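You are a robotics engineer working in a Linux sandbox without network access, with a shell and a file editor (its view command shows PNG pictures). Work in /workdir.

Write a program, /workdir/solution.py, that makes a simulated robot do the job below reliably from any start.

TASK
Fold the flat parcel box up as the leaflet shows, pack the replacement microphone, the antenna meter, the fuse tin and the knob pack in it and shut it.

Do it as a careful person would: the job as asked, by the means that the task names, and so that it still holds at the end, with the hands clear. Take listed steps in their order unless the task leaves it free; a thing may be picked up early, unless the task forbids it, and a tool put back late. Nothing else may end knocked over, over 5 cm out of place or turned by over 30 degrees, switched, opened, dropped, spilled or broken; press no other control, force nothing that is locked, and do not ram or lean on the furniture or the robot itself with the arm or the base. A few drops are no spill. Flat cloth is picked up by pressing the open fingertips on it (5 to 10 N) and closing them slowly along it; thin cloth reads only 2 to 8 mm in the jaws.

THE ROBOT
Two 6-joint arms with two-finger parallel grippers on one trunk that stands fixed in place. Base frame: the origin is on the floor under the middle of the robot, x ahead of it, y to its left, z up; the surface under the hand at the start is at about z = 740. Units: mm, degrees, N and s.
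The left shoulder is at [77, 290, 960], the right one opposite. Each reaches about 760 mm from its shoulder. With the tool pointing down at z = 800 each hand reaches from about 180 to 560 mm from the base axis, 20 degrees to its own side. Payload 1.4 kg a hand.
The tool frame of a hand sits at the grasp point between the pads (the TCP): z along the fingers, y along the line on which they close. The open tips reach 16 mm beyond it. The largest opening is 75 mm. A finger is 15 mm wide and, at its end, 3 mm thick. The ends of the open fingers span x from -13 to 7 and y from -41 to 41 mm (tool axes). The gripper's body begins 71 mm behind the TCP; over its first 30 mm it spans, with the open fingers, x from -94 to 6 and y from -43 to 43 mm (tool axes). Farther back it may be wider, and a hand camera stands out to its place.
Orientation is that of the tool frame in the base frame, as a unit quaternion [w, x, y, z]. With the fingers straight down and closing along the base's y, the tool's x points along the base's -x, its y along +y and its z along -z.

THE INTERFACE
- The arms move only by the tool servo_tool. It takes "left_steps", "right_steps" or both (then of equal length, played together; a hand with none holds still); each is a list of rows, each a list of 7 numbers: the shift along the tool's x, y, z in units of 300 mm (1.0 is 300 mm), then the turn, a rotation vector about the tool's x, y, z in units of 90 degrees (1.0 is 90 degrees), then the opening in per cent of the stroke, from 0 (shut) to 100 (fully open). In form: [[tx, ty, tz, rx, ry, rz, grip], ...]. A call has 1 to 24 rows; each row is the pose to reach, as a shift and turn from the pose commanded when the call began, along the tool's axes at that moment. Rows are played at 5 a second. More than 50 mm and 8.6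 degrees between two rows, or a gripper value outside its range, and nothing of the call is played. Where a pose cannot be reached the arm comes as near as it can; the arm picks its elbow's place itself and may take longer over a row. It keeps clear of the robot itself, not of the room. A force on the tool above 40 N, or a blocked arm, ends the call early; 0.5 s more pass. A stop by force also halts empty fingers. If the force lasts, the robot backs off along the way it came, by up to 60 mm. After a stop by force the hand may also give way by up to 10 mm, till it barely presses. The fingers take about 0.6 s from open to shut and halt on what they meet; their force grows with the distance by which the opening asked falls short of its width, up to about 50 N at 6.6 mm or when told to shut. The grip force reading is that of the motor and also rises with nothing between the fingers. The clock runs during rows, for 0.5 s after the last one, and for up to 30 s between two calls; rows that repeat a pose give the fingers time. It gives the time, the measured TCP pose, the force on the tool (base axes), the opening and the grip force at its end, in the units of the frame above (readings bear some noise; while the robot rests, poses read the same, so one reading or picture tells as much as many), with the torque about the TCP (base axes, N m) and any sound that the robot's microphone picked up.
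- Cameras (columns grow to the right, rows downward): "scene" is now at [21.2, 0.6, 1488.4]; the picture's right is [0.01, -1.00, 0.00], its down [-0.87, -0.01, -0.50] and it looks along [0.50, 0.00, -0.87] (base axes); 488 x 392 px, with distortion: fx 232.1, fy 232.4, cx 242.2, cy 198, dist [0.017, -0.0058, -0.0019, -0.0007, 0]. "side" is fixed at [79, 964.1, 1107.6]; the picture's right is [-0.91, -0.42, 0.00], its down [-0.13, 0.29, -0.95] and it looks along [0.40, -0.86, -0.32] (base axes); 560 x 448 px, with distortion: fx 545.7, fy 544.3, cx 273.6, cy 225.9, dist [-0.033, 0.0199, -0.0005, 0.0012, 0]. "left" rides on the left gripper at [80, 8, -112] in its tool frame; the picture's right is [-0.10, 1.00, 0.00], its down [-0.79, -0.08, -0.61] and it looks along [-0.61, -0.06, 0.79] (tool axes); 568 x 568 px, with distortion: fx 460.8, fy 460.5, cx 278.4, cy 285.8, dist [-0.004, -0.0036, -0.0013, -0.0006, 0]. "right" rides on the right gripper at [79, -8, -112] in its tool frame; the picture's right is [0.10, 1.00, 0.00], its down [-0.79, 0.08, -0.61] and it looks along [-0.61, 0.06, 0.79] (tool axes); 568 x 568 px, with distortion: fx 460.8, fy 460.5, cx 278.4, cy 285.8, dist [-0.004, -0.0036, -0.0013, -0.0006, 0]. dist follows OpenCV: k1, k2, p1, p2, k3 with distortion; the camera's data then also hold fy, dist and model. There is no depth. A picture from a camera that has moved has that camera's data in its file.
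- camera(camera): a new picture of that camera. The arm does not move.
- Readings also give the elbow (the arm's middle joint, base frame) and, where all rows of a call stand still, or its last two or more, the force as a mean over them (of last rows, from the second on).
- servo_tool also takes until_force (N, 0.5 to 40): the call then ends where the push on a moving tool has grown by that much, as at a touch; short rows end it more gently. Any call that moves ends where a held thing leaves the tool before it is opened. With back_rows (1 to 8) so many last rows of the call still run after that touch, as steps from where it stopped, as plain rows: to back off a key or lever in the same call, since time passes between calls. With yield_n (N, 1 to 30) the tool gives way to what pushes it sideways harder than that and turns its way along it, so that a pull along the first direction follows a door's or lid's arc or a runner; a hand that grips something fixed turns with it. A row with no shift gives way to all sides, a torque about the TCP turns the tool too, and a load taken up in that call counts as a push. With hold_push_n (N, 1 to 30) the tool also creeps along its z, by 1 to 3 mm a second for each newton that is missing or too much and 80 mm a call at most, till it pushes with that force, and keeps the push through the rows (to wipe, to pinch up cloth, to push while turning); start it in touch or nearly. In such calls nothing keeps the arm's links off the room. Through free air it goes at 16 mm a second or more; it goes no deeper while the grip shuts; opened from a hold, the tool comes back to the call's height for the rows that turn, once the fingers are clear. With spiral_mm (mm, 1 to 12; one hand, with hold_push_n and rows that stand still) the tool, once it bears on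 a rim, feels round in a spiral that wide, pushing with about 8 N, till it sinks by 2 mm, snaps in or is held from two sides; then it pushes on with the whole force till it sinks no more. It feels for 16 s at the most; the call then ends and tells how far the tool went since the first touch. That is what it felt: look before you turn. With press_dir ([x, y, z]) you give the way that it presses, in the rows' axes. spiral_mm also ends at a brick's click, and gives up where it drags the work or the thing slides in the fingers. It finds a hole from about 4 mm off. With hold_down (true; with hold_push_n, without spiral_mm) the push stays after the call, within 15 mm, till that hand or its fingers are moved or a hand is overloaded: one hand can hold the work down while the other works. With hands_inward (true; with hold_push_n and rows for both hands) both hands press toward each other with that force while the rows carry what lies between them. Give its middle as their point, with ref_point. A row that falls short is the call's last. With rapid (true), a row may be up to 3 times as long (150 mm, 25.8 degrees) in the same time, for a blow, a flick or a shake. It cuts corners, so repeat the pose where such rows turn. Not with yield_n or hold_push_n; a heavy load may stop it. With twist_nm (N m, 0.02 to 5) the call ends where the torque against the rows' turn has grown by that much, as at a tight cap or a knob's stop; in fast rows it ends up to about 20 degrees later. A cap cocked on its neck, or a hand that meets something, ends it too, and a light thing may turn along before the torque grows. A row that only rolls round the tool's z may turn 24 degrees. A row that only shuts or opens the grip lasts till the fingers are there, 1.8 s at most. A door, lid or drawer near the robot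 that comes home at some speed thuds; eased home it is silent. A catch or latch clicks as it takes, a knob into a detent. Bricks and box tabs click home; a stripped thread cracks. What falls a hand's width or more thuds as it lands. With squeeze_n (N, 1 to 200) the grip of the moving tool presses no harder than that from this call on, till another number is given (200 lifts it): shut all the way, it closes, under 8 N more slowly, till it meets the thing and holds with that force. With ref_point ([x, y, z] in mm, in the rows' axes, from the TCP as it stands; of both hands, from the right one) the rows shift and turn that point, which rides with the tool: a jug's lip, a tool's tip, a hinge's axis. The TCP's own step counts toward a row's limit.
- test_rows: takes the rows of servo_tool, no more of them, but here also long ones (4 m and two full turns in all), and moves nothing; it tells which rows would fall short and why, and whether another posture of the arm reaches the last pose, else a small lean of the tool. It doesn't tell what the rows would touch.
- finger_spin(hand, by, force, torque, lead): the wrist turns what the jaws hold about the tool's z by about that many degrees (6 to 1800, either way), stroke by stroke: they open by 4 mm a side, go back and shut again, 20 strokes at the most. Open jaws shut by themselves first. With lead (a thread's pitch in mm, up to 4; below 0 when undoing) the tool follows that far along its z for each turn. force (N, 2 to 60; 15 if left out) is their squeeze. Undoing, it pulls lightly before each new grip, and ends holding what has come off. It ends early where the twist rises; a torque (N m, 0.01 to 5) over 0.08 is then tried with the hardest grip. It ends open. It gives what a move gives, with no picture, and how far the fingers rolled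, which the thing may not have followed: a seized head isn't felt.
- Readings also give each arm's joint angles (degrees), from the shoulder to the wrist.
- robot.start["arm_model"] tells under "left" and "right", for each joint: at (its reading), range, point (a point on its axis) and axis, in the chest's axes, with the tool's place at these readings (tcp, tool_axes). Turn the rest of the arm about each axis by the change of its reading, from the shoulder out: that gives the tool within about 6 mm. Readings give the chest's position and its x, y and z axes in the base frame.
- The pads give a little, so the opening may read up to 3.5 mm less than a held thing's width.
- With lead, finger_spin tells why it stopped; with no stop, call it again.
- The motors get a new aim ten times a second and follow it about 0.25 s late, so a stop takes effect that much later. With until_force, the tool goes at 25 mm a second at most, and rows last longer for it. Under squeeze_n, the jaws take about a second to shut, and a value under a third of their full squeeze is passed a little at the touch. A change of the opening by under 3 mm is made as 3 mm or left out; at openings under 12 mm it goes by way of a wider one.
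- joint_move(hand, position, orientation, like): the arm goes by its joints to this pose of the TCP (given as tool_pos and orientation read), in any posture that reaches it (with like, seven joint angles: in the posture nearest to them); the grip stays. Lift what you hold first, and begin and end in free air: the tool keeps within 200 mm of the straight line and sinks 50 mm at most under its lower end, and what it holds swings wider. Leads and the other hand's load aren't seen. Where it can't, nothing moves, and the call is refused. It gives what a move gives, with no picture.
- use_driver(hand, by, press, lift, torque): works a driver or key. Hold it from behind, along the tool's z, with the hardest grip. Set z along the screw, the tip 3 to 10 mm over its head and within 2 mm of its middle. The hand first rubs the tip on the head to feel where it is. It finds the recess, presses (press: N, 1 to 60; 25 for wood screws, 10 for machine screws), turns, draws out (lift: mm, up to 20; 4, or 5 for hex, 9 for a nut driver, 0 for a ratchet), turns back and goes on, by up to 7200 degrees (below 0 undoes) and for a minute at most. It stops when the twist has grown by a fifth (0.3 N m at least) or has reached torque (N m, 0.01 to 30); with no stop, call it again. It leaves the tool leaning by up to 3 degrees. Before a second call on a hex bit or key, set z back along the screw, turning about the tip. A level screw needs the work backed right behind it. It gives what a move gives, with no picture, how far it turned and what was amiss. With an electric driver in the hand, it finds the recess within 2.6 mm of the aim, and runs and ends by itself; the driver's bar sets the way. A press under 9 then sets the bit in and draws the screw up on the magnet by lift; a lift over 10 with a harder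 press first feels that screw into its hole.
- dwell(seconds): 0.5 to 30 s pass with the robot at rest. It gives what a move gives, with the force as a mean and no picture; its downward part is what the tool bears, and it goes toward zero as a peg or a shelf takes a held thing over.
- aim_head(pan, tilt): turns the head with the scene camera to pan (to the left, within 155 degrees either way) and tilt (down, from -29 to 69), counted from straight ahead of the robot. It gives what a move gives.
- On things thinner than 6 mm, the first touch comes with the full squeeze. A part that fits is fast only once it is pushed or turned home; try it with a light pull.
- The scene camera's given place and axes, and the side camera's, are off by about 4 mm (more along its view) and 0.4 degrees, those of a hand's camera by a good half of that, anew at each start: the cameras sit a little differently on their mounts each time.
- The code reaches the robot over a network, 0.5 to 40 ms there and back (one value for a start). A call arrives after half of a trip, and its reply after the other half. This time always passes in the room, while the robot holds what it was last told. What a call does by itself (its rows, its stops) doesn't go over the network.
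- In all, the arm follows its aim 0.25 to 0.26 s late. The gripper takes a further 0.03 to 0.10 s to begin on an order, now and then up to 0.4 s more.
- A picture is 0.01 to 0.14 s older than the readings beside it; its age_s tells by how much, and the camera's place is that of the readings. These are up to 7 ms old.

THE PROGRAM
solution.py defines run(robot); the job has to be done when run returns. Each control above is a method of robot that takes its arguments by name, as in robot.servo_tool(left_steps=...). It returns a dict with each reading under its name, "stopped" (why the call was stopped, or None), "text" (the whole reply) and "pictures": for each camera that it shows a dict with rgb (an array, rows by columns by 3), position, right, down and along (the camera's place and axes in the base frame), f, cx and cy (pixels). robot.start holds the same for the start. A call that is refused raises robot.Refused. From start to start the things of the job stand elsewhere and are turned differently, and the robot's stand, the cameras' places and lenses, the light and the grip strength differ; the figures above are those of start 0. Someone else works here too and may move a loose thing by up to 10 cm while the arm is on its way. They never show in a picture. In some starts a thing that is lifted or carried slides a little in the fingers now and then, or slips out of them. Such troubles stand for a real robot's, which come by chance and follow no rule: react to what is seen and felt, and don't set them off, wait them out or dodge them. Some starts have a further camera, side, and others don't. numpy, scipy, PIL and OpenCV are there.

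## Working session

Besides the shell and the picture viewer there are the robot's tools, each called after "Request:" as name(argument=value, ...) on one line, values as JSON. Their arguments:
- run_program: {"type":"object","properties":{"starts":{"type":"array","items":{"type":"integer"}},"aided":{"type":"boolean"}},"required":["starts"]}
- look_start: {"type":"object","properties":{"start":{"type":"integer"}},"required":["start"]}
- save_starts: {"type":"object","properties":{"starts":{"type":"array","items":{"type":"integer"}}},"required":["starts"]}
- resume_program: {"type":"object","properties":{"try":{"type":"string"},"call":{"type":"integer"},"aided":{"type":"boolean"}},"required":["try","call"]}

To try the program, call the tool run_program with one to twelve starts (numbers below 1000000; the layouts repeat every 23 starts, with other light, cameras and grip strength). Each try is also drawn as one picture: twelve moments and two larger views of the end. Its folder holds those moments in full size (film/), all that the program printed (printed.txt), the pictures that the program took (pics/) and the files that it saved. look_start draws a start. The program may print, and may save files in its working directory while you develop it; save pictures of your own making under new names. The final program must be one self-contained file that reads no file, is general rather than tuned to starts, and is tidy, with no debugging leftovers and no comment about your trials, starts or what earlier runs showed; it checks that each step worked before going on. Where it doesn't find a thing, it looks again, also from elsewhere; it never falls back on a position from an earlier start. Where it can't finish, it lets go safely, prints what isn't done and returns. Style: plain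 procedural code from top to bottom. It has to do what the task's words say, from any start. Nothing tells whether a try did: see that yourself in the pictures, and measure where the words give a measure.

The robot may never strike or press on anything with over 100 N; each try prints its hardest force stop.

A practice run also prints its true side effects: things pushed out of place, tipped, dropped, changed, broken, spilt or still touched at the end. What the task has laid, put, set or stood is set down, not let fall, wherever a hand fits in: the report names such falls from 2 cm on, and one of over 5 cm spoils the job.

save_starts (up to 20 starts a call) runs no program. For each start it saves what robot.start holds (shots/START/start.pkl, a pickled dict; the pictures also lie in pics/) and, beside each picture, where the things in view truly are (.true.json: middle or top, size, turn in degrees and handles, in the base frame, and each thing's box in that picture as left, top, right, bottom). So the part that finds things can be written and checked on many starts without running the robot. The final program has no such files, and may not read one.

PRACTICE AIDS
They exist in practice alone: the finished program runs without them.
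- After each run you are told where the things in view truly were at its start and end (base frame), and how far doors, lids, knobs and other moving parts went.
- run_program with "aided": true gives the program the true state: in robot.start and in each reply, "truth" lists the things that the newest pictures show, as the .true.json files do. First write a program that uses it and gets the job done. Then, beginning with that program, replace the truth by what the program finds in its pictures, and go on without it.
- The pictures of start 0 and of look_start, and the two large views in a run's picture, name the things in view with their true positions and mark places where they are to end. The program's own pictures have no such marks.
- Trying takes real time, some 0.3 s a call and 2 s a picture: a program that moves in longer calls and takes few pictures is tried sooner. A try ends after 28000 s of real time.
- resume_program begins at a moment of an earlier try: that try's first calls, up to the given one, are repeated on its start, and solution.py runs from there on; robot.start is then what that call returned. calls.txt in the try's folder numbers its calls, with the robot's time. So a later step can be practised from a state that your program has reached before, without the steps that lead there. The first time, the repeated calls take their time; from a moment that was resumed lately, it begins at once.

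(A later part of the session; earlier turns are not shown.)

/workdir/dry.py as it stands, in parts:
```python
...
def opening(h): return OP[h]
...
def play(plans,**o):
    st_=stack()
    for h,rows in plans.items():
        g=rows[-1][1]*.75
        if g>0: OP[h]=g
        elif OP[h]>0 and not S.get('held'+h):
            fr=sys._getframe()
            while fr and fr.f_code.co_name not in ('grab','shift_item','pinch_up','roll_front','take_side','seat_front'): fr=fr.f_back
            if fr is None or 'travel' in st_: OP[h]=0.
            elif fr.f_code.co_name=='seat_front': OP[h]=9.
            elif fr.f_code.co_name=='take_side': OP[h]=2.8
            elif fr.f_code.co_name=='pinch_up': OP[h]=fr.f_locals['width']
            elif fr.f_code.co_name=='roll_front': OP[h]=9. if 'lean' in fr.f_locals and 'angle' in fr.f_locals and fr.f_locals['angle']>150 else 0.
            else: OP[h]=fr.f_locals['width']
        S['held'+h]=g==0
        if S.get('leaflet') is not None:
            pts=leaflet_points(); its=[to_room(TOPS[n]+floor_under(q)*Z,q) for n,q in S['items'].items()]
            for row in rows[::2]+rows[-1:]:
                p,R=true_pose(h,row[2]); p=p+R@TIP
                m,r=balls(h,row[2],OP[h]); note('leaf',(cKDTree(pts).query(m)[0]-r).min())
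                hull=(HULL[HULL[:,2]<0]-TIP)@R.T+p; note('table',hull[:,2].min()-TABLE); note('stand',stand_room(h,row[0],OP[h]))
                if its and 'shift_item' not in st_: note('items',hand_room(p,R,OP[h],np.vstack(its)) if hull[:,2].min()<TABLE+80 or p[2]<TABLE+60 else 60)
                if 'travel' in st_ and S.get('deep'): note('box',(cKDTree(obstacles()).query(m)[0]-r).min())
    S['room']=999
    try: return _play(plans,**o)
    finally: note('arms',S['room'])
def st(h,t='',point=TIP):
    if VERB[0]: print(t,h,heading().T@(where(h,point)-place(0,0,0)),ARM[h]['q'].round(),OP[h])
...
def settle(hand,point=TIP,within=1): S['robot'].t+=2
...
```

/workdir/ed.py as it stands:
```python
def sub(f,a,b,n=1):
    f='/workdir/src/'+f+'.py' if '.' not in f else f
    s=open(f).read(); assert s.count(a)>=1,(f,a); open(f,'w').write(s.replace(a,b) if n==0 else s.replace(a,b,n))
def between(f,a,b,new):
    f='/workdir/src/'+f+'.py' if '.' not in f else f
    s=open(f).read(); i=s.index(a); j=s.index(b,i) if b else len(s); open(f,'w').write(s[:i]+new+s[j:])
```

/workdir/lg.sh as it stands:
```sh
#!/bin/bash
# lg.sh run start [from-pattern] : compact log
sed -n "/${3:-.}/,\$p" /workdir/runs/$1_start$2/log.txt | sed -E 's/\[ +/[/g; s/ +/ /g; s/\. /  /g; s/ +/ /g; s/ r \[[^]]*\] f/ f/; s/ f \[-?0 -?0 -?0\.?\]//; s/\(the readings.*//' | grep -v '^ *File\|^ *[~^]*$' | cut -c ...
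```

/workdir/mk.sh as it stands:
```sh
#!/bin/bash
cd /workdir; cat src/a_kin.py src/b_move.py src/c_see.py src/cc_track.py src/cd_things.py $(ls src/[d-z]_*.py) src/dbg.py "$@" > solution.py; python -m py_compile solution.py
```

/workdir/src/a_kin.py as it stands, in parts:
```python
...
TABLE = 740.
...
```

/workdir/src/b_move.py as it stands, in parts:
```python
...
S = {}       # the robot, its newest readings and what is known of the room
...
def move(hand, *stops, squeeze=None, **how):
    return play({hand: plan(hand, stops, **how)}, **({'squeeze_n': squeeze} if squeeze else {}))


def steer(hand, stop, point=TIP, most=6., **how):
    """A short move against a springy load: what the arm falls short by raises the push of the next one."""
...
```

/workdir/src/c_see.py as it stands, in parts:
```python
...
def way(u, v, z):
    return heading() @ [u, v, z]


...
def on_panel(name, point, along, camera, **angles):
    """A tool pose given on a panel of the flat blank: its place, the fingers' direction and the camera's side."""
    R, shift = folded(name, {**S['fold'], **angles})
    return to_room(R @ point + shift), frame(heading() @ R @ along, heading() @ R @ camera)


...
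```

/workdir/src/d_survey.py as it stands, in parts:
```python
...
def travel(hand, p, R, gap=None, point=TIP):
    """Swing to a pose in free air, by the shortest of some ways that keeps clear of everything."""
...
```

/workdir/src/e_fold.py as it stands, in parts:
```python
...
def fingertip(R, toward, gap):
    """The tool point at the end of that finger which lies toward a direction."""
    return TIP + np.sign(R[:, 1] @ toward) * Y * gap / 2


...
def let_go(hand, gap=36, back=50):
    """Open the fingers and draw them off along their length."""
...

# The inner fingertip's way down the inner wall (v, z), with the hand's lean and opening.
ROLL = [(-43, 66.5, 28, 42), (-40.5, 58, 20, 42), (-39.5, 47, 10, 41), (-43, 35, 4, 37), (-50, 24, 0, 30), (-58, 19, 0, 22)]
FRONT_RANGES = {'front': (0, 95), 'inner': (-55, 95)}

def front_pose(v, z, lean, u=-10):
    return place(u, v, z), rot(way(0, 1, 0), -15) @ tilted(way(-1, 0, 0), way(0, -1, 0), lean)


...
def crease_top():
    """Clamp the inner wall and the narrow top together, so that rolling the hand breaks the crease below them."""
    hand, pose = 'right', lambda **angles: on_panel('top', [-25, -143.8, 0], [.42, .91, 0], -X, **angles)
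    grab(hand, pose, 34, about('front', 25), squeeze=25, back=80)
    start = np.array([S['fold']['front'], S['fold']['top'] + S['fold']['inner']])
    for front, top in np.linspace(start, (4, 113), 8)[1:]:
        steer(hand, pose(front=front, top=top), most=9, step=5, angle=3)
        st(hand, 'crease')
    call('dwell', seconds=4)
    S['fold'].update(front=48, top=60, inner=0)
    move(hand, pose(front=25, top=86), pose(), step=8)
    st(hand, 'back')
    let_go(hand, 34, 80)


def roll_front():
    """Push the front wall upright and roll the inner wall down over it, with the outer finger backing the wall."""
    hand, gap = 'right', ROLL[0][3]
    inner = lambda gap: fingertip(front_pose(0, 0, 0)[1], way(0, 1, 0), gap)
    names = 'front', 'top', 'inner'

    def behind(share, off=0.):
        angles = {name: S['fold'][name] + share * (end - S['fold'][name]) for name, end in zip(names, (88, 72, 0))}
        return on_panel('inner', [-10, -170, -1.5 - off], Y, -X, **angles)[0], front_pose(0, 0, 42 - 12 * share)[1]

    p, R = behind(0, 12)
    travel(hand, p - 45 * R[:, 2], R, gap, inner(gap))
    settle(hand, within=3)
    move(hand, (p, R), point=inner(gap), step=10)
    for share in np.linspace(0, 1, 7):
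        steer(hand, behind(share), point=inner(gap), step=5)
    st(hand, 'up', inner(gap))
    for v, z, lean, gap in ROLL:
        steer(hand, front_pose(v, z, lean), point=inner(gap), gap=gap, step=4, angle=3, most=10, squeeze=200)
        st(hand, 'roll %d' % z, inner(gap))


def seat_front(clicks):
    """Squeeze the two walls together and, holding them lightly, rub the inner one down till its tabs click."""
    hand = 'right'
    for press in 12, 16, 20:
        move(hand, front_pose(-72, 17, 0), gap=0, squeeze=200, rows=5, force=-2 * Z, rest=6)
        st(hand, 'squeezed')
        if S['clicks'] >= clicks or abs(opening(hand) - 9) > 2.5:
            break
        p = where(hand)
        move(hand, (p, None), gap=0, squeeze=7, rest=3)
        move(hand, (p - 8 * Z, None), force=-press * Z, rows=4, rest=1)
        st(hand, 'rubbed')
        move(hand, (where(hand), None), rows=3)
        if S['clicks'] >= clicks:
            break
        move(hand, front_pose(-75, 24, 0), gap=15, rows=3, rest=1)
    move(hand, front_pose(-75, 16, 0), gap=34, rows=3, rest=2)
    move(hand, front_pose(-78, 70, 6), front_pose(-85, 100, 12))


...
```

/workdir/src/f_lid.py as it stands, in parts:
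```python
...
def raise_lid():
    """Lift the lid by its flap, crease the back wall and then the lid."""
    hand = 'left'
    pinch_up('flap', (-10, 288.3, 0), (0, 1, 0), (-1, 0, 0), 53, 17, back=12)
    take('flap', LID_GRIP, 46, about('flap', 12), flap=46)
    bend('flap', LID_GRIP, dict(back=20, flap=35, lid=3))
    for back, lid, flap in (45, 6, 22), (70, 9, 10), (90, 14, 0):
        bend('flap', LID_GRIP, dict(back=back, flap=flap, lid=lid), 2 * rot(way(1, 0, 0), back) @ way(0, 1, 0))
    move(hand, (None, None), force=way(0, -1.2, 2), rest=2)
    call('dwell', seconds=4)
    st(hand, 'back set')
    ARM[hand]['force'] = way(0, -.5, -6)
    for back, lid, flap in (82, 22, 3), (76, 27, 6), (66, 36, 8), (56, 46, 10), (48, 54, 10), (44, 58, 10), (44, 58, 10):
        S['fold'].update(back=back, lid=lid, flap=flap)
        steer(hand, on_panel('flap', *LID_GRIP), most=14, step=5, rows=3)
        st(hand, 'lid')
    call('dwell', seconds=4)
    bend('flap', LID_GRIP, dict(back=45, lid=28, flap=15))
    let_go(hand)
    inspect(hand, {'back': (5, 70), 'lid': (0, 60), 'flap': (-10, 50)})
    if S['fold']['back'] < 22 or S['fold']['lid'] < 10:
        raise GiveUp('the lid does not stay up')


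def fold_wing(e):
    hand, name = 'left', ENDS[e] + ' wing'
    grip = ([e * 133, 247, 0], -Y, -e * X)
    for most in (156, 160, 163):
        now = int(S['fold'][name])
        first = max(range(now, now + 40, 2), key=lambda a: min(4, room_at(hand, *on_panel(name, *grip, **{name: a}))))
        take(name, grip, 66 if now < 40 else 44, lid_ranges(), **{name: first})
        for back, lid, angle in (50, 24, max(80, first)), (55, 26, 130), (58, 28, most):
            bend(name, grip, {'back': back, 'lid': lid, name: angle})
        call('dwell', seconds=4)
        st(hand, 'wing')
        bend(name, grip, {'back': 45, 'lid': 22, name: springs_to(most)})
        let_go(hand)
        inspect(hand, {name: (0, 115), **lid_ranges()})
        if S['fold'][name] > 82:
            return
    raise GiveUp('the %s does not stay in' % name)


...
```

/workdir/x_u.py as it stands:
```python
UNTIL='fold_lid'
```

```bash
cd /workdir; ./lg.sh 056 3 | sed -E 's/ box \[(.*)\]/ \1/' | head -60
```

```text
resumed /workdir/runs/055_start3/ck_fold_front.pkl
MARK fold_front call 474 t 726.9
 look 479 left moved [-0.8 1 0.6] share 0.92 n 136 err [6.3 6.5 0.9]
[482] around l [-97.8 24.3 43 ] e [-1.3 -0.7 -0.5] op 44.3 0.1 LBE=87 LFE=87 LS=86 RBE=87 RFE=86 RS=86 393, 169, 742 0 0 
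[483] gripped l [-95.7 23.3 44 ] e [0.8 -1.7 0.5] op 2.2 31.5 LS=88 394, 169, 742 0 0 
 look 488 right moved [2.5 -0.6 0.5] share 0.93 n 322 err [6.4 6.1 1 ]
[489] tipped l [-96 23.8 81.2] e [1.1 -0.6 0.5] op 2.2 31.5 LS=79 394, 170, 764 0 9 
[493] under r [-41.1 -186.7 7.3] e [0.9 -2.7 0.3] op 45.7 0.1 393, 171, 764 0 10 
[495] down l [-99.5 24.4 42.5] e [-2.4 0 -2.2] f [0 0 -18.] op 2.2 30.7 FW=6 IW=2 LS=89 WT=3 394, 171, 741 0 0 
[496] mid r [-40.8 -168.3 72.1] e [1.2 -2.3 -1.9] f [-0 0.5 1.2] op 45.7 1.2 FW=32 IW=6 LS=90 WT=7 394, 171, 744 0 1 
[498] lifted r [-39.1 -122.8 105.1] e [2.9 -0.8 2.1] f [0 1.4 0.6] op 45.7 0.9 FW=61 LS=89 394, 171, 741 0 0 ROOM 19
 look 505 right moved [-0.7 0.9 0.1] share 0.81 n 313 err [6.8 5.2 1 ] front 32/31 u0.3 s0.6
MARK lifted call 505 t 777.1
 look 510 left moved [-0.8 -1.6 -0.2] share 0.92 n 183 err [6.1 3.6 0.8]
[515] hold l [-0.6 60.9 3.3] e [-0.6 2.9 -1.5] f [0 0 -22.] op 0.0 22.6 FW=30 IW=1 LS=86 WT=1 394, 171, 741 0 0 ROOM 25
 look 518 right moved [0.9 1.6 0.9] share 0.97 n 243 err [7 5.2 1.7] front 31/31 u0.4 s1.0
[520] around r [-24 -133.9 34.6] e [1 0.5 -0.5] op 35.6 0.1 394, 171, 741 0 0 
[521] gripped r [-23.3 -134.9 33.2] e [1.7 -0.5 -1.9] op 2.5 26.5 IW=0 394, 171, 741 0 0 
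[522] crease r [-22.7 -131.7 38.7] e [2.3 4.3 6.6] f [0.1 -0.1 -0.7] op 2.5 26.7 FW=35 IW=2 WT=4 394, 171, 741 0 0 
[523] crease r [-22.6 -131.9 38.5] e [2.4 5.3 9.7] f [0.6 0.3 -2.4] op 2.5 26.7 IW=6 WT=11 394, 171, 741 0 0 
[524] crease r [-23.3 -136.1 30.4] e [1.7 2 5 ] f [0.9 0.6 -3.5] op 2.5 27.5 FW=25 IW=8 WT=32 394, 171, 741 0 0 
[525] crease r [-23.2 -138.5 23.4] e [1.8 0 1.8] f [0.8 0.7 -3.8] op 2.5 27.0 FW=16 WT=53 394, 171, 741 0 0 
[526] crease r [-24.4 -140.2 15.3] e [0.6 -1.4 -2.3] f [0.6 0.7 -3.3] op 2.5 26.9 FW=9 WT=74 394, 171, 741 0 0 
[527] crease r [-24.8 -139 13.1] e [0.2 -0.3 -0.2] f [0.5 0.8 -3.2] op 2.5 26.9 FW=6 WT=89 394, 171, 741 0 0 
[528] crease r [-24.7 -138.3 8.3] e [0.3 0.1 -0.7] f [0.5 0.8 -3.1] op 2.5 26.4 FW=1 LFE=93 WT=106 394, 171, 741 0 0 ROOM 18
[530] back r [-23.5 -128 43.3] e [1.5 -9.2 -7.1] op 2.5 25.8 FW=34 IW=2 LFE=87 WT=72 394, 171, 741 0 0 ROOM 27
 look 539 right moved [0.5 0.1 -0.5] share 0.90 n 199 err [7.3 5.3 1.2] front 17/17 u0.8 s0.8 inner 3/1 u1.2 s0.7
[551] up r [-8.9 -60.8 77.8] e [1.1 -7.1 3.6] f [0.3 3.7 -3 ] op 42.5 0.1 FW=43 IW=5 LFE=89 RFE=89 WT=106 395, 171, 741 0 0 
[552] roll 66 r [-8.7 -51.1 79 ] e [1.3 -8.1 12.5] f [1 6.4 -6.2] op 42.8 1.5 FW=52 LFE=101 RFE=101 395, 171, 741 0 0 
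[553] roll 58 r [-7.6 -47.8 73.3] e [2.4 -7.3 15.3] f [1.2 6.7 -7.3] op 42.8 2.4 LFE=103 RFE=103 395, 171, 741 0 0 
[554] roll 47 r [-6.2 -46.4 67 ] e [3.8 -6.9 20 ] f [1.1 6.1 -7.9] op 40.7 3.2 LFE=107 RFE=107 395, 171, 741 0 0 
[555] roll 35 r [-5.7 -48.8 62.4] e [4.3 -5.8 27.4] f [1.1 5.2 -8.5] op 37.4 3.0 FW=53 LFE=109 RFE=109 395, 171, 741 0 0 
[556] roll 24 r [-4.6 -53.3 60.2] e [5.4 -3.3 36.2] f [1 4.2 -9 ] op 31.3 6.8 FW=51 IW=3 LFE=105 RFE=105 WT=108 395, 171, 741 0 0 
[557] roll 19 r [-3.6 -58.3 61.5] e [6.4 -0.3 42.5] f [1 3.3 -9.4] op 24.5 10.0 FW=47 LFE=99 RFE=98 WT=109 395, 171, 741 0 0 
[558] squeezed r [-9.6 -74.9 15 ] e [0.4 -2.9 -2 ] f [0 0 -2.] op 0.0 36.0 FW=23 IW=0 LFE=87 RFE=87 WT=63 395, 171, 741 0 0 
 look 564 right moved [-1.2 0.2 0.3] share 0.89 n 163 err [6.1 5.5 1.5] front 21/20 u1.0 s0.8 inner 3/0 u1.4 s0.7
[574] up r [-9.4 -59.6 78.6] e [0.6 -6 4.3] f [0.4 2.8 -2.5] op 42.1 0.0 FW=45 IW=4 LFE=89 RFE=89 WT=106 395, 171, 741 0 0 
[575] roll 66 r [-8.3 -51 79.5] e [1.7 -8 13 ] f [1.1 5.5 -5.7] op 42.1 0.7 FW=53 LFE=101 RFE=100 395, 171, 741 0 0 
[576] roll 58 r [-7.9 -47.8 73.5] e [2.1 -7.3 15.5] f [1.4 6.4 -7.5] op 42.5 2.2 395, 171, 741 0 0 
[577] roll 47 r [-7 -45.8 66.5] e [3 -6.3 19.5] f [1.3 5.9 -8 ] op 42.5 2.5 LFE=103 RFE=103 395, 171, 741 0 0 
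[578] roll 35 r [-5.6 -49.4 61.8] e [4.4 -6.4 26.8] f [1.2 5.1 -8.5] op 37.8 5.8 LFE=107 RFE=107 395, 171, 741 0 0 
[579] roll 24 r [-4.8 -52.4 60.7] e [5.2 -2.4 36.7] f [1.1 4.1 -9 ] op 31.0 5.6 FW=52 IW=3 LFE=103 RFE=103 WT=108 395, 171, 741 0 0 
[580] roll 19 r [-4.1 -58.2 61.5] e [5.9 -0.2 42.5] f [1.1 3.2 -9.4] op 24.1 11.2 FW=48 LFE=98 RFE=97 WT=109 395, 171, 741 0 0 
 NOTE 581 stopped in row 2 (right hand): the force on the tool passed its limit at 40 N 
[584] squeezed r [-2.2 -75.6 64.2] e [1.1 -1.3 0.8] op 11.5 0.6 FW=28 IW=5 LFE=92 LS=88 RFE=91 RS=88 WT=117 395, 171, 741 0 0 
[586] rubbed r [-4 -77.6 28.2] e [-1.8 -2 -28.1] f [0 0 -12.] op 0.0 0.6 FW=5 IW=8 LFE=97 LS=86 RFE=97 RS=86 WT=150 395, 171, 741 0 0 
[589] squeezed r [-4.3 -73.7 25.5] e [5.7 -1.7 8.5] f [0 0 -2.] op 0.0 39.3 FW=10 IW=6 LFE=113 LS=82 RFE=113 RS=82 WT=154 395, 171, 741 0 0 
 look 595 right moved [1.4 -2 -0.5] share 0.94 n 149 err [7.3 3.5 1.2] front 21/20 u0.9 s0.9 inner 39/2 u2.0 s0.9
[605] up r [-8.9 -59.3 76.3] e [1.1 -5.7 2.1] f [0.2 2.2 -1.6] op 42.1 0.8 FW=33 IW=2 LFE=92 RFE=92 WT=113 395, 171, 741 0 0 
[606] roll 66 r [-8.3 -49.2 77.5] e [1.7 -6.2 11 ] f [0.8 4.4 -4.2] op 42.1 0.3 FW=42 LFE=106 RFE=106 395, 171, 741 0 0 
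[607] roll 58 r [-7.2 -46.1 72.7] e [2.8 -5.6 14.7] f [1.2 6.4 -7.3] op 42.5 1.6 LFE=109 RFE=109 395, 171, 741 0 0 
[608] roll 47 r [-6.1 -44 65.1] e [3.9 -4.5 18.1] f [1.2 6 -8 ] op 42.5 3.0 FW=43 LFE=113 RFE=113 395, 171, 741 0 0 
[609] roll 35 r [-5.4 -47.4 60.3] e [4.6 -4.4 25.3] f [1.1 5.2 -8.5] op 37.1 2.8 LFE=118 LS=83 RFE=118 RS=83 395, 171, 741 0 0 
[610] roll 24 r [-4.9 -52.8 58.3] e [5.1 -2.8 34.3] f [1 4.2 -9 ] op 31.0 3.2 FW=45 LFE=121 RFE=121 395, 171, 741 0 0 
[611] roll 19 r [-4.1 -60.8 58.5] e [5.9 -2.8 39.5] f [1 3.4 -9.3] op 24.5 13.8 FW=43 IW=0 LFE=114 RFE=114 WT=116 395, 171, 741 0 0 
[612] squeezed r [-11.2 -78.1 6.7] e [-1.2 -6.1 -10.3] f [0 0 -2.] op 0.0 38.7 FW=16 LFE=87 RFE=87 WT=90 395, 171, 741 0 0 
 look 617 right moved [-1.3 2.4 -0.3] share 0.95 n 154 err [5.5 5.9 0.7] front 15/16 u0.9 s1.0 inner 29/0 u1.4 s1.0
[628] up r [-7.7 -58.4 77.1] e [2.3 -4.8 2.9] f [-0 2.3 -1.7] op 42.1 0.9 FW=34 IW=2 LFE=94 RFE=94 WT=114 395, 171, 741 0 0 
[629] roll 66 r [-7.6 -51.8 77.5] e [2.4 -8.8 11 ] f [0.5 4.8 -4.6] op 42.1 0.8 FW=40 LFE=103 RFE=103 395, 171, 741 0 0 
[630] roll 58 r [-6.5 -47.1 72.7] e [3.5 -6.6 14.7] f [0.8 6.7 -7.4] op 42.5 1.9 FW=41 LFE=112 RFE=112 395, 171, 741 0 0 
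```

```bash
cd /workdir && python - <<'E'
from ed import *
between('e_fold', "def roll_front():", "def seat_front", '''def roll_front():
    """The outer finger pushes the front wall upright and backs it, while the inner one rolls the inner wall down."""
    hand, axes = 'right', front_pose(0, 0, 54)[1]
    outer, inner = (lambda gap, w=w: fingertip(axes, way(0, w, 0), gap) for w in (-1, 1))
    outside = lambda angle, off=0.: (on_panel('front', [-10, -129, -1.5 - off], Y, -X, front=angle)[0], axes)
    now = S['fold']['front']
    p = outside(now, 7)[0]
    p[2] = max(p[2], TABLE + 6)
    travel(hand, p - 85 * axes[:, 2], axes, 75, outer(75))
    settle(hand, within=3)
    move(hand, (p, axes), point=outer(75), step=10)
    st(hand, 'under', outer(75))
    for angle in [*np.linspace(now, 90, 7)[1:], 90]:
        steer(hand, outside(angle), point=outer(75), step=4)
        st(hand, 'up', outer(75))
    steer(hand, outside(90), point=outer(44), gap=44, rows=4, squeeze=200)
    st(hand, 'shut', outer(44))
    for z, lean, gap in ROLL:
        p, R = front_pose(-80, z, lean)
        steer(hand, (p + R @ (inner(gap) - outer(gap)), R), point=inner(gap), gap=gap, step=4, angle=3, most=10)
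        st(hand, 'roll %d' % z, outer(gap))


''')
between('e_fold',"# The inner fingertip's way down","FRONT_RANGES",'''# The outer fingertip's height on the front wall, the hand's lean and its opening.
ROLL = [(50, 44, 43), (49, 36, 42), (47, 28, 42), (44, 20, 42), (40, 10, 41), (33, 4, 37), (24, 0, 30), (19, 0, 22)]
''')
sub('e_fold','''    S['fold'].update(front=48, top=60, inner=0)
    move(hand, pose(front=25, top=86), pose(), step=8)
    st(hand, 'back')
    let_go(hand, 34, 80)
''','''    for front, top in (20, 92), (36, 74), (50, 62), (50, 62):
        steer(hand, pose(front=front, top=top), step=6)
    st(hand, 'back')
    move(hand, pose(front=32, top=62), step=6)
    S['fold'].update(front=28, top=60, inner=0)
    let_go(hand, 34, 80)
''')
sub('f_lid',"53, 17, back=12)","53, 27, back=12)")
sub('f_lid','''        st(hand, 'wing')
        bend''','''        st(hand, 'wing')
        held = opening(hand) > 1.2
        bend''')
sub('f_lid',"if S['fold'][name] > 82:","if held and S['fold'][name] > 68:\n            S['fold'][name] = 88")
sub('dry.py',"fr.f_locals['angle']>150 else 0.","fr.f_locals['angle']>150 else 0.")
E
python dry.py 3 9; ./mk.sh x_u.py
```

```text
3 t=1239 calls=460 cpu=8  
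9 t=1193 calls=439 cpu=8  sweep_side.t leaf=23 | sweep_side leaf=0 | pinch_up.t leaf=20 | pinch_up leaf=-8 | hold_down stand=10 | crease_top.t stand=5
```

Request:
resume_program(try="053_start3", call=474, aided=true)

```text
start 3: the program ran to its end; ended at 995 s after 192 calls; force stops 0; side effects: none; picture: runs/057_start3/film.png
truly, at the start (base frame, mm): flat parcel box middle [463.0, 265.0, 741.0], turned 30.0 degrees; replacement microphone middle [578.0, -190.0, 752.0], turned -159.0 degrees; flat parcel box inside top [462.0, 266.0, 743.0], turned 30.0 degrees; antenna meter middle [294.0, 49.0, 751.0], turned -95.0 degrees; fuse tin middle [435.0, -74.0, 749.0], turned -24.0 degrees; knob pack middle [554.0, -66.0, 750.0], turned -92.0 degrees; flat parcel box left side middle [353.0, 202.0, 741.0], turned to 0.0 degrees (shut 90.0, open 0.0); flat parcel box left back ear middle [301.0, 293.0, 741.0], turned to 0.0 degrees (shut 90.0, open 0.0); flat parcel box back wall middle [409.0, 360.0, 741.0], turned to -0.0 degrees (shut 90.0, open 0.0); flat parcel box left front ear middle [405.0, 110.0, 741.0], turned to -0.0 degrees (shut 90.0, open 0.0); flat parcel box front wall middle [518.0, 169.0, 741.0], turned to -0.0 degrees (shut 90.0, open 0.0); flat parcel box left lid wing middle [255.0, 397.0, 741.0], turned to 0.0 degrees (shut 90.0, open 0.0); flat parcel box lid middle [357.0, 451.0, 741.0], turned to -0.0 degrees (shut 90.0, open 0.0); flat parcel box wall top middle [534.0, 140.0, 741.0], turned to -0.0 degrees (shut 90.0, open 0.0); flat parcel box right side middle [574.0, 328.0, 741.0], turned to -0.0 degrees (shut 90.0, open 0.0); flat parcel box right back ear middle [522.0, 419.0, 741.0], turned to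 0.0 degrees (shut 90.0, open 0.0)
truly, at the end (base frame, mm): flat parcel box middle [395.0, 173.0, 741.0], turned 0.0 degrees; replacement microphone middle [578.0, -190.0, 752.0], turned -159.0 degrees; flat parcel box inside top [395.0, 175.0, 743.0], turned 0.0 degrees; antenna meter middle [435.0, -200.0, 751.0], turned -91.0 degrees; fuse tin middle [407.0, -116.0, 749.0], turned -92.0 degrees; knob pack middle [554.0, -66.0, 750.0], turned -92.0 degrees; flat parcel box wall top middle [396.0, 97.0, 803.0], turned to 85.6 degrees (shut 90.0, open 0.0); flat parcel box left back ear middle [327.0, 250.0, 773.0], turned to 87.1 degrees (shut 90.0, open 0.0); flat parcel box back wall middle [395.0, 283.0, 742.0], turned to 0.1 degrees (shut 90.0, open 0.0); flat parcel box right back ear middle [463.0, 250.0, 773.0], turned to 87.3 degrees (shut 90.0, open 0.0); flat parcel box front wall middle [396.0, 94.0, 772.0], turned to 89.6 degrees (shut 90.0, open 0.0); flat parcel box inner wall middle [396.0, 101.0, 773.0], turned to 93.7 degrees (shut 90.0, open 0.0); flat parcel box left front ear middle [328.0, 97.0, 773.0], turned to 89.6 degrees (shut 90.0, open 0.0); flat parcel box right front ear middle [463.0, 97.0, 773.0], turned to 89.6 degrees (shut 90.0, open 0.0); flat parcel box left side middle [298.0, 173.0, 772.0], turned to 89.0 degrees (shut 90.0, open 0.0); flat parcel box right side middle [492.0, 173.0, 772.0], turned to 89.0 degrees (shut 90.0, open 0.0)
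truly, parts that move: flat parcel box left side turns from 90 (shut) to 0 (open) degrees: 0 at the start, 0 to 90.3 on the way, 89 at the end; flat parcel box left back ear turns from 90 (shut) to 0 (open) degrees: 0 at the start, 0 to 87.4 on the way, 87.1 at the end; flat parcel box back wall turns from 90 (shut) to 0 (open) degrees: -0 at the start, -0.5 to 0.4 on the way, 0.1 at the end; flat parcel box left front ear turns from 90 (shut) to 0 (open) degrees: -0 at the start, -0 to 103.9 on the way, 89.6 at the end; flat parcel box front wall turns from 90 (shut) to 0 (open) degrees: -0 at the start, -1.1 to 91.1 on the way, 89.6 at the end; flat parcel box left lid wing turns from 90 (shut) to 0 (open) degrees: 0 at the start, 0 to 0 on the way, 0 at the end; flat parcel box lid turns from 90 (shut) to 0 (open) degrees: -0 at the start, -0.3 to -0 on the way, -0.3 at the end; flat parcel box wall top turns from 90 (shut) to 0 (open) degrees: -0 at the start, -0.2 to 108.4 on the way, 85.6 at the end
UNTIL t 994.9 calls 666
```

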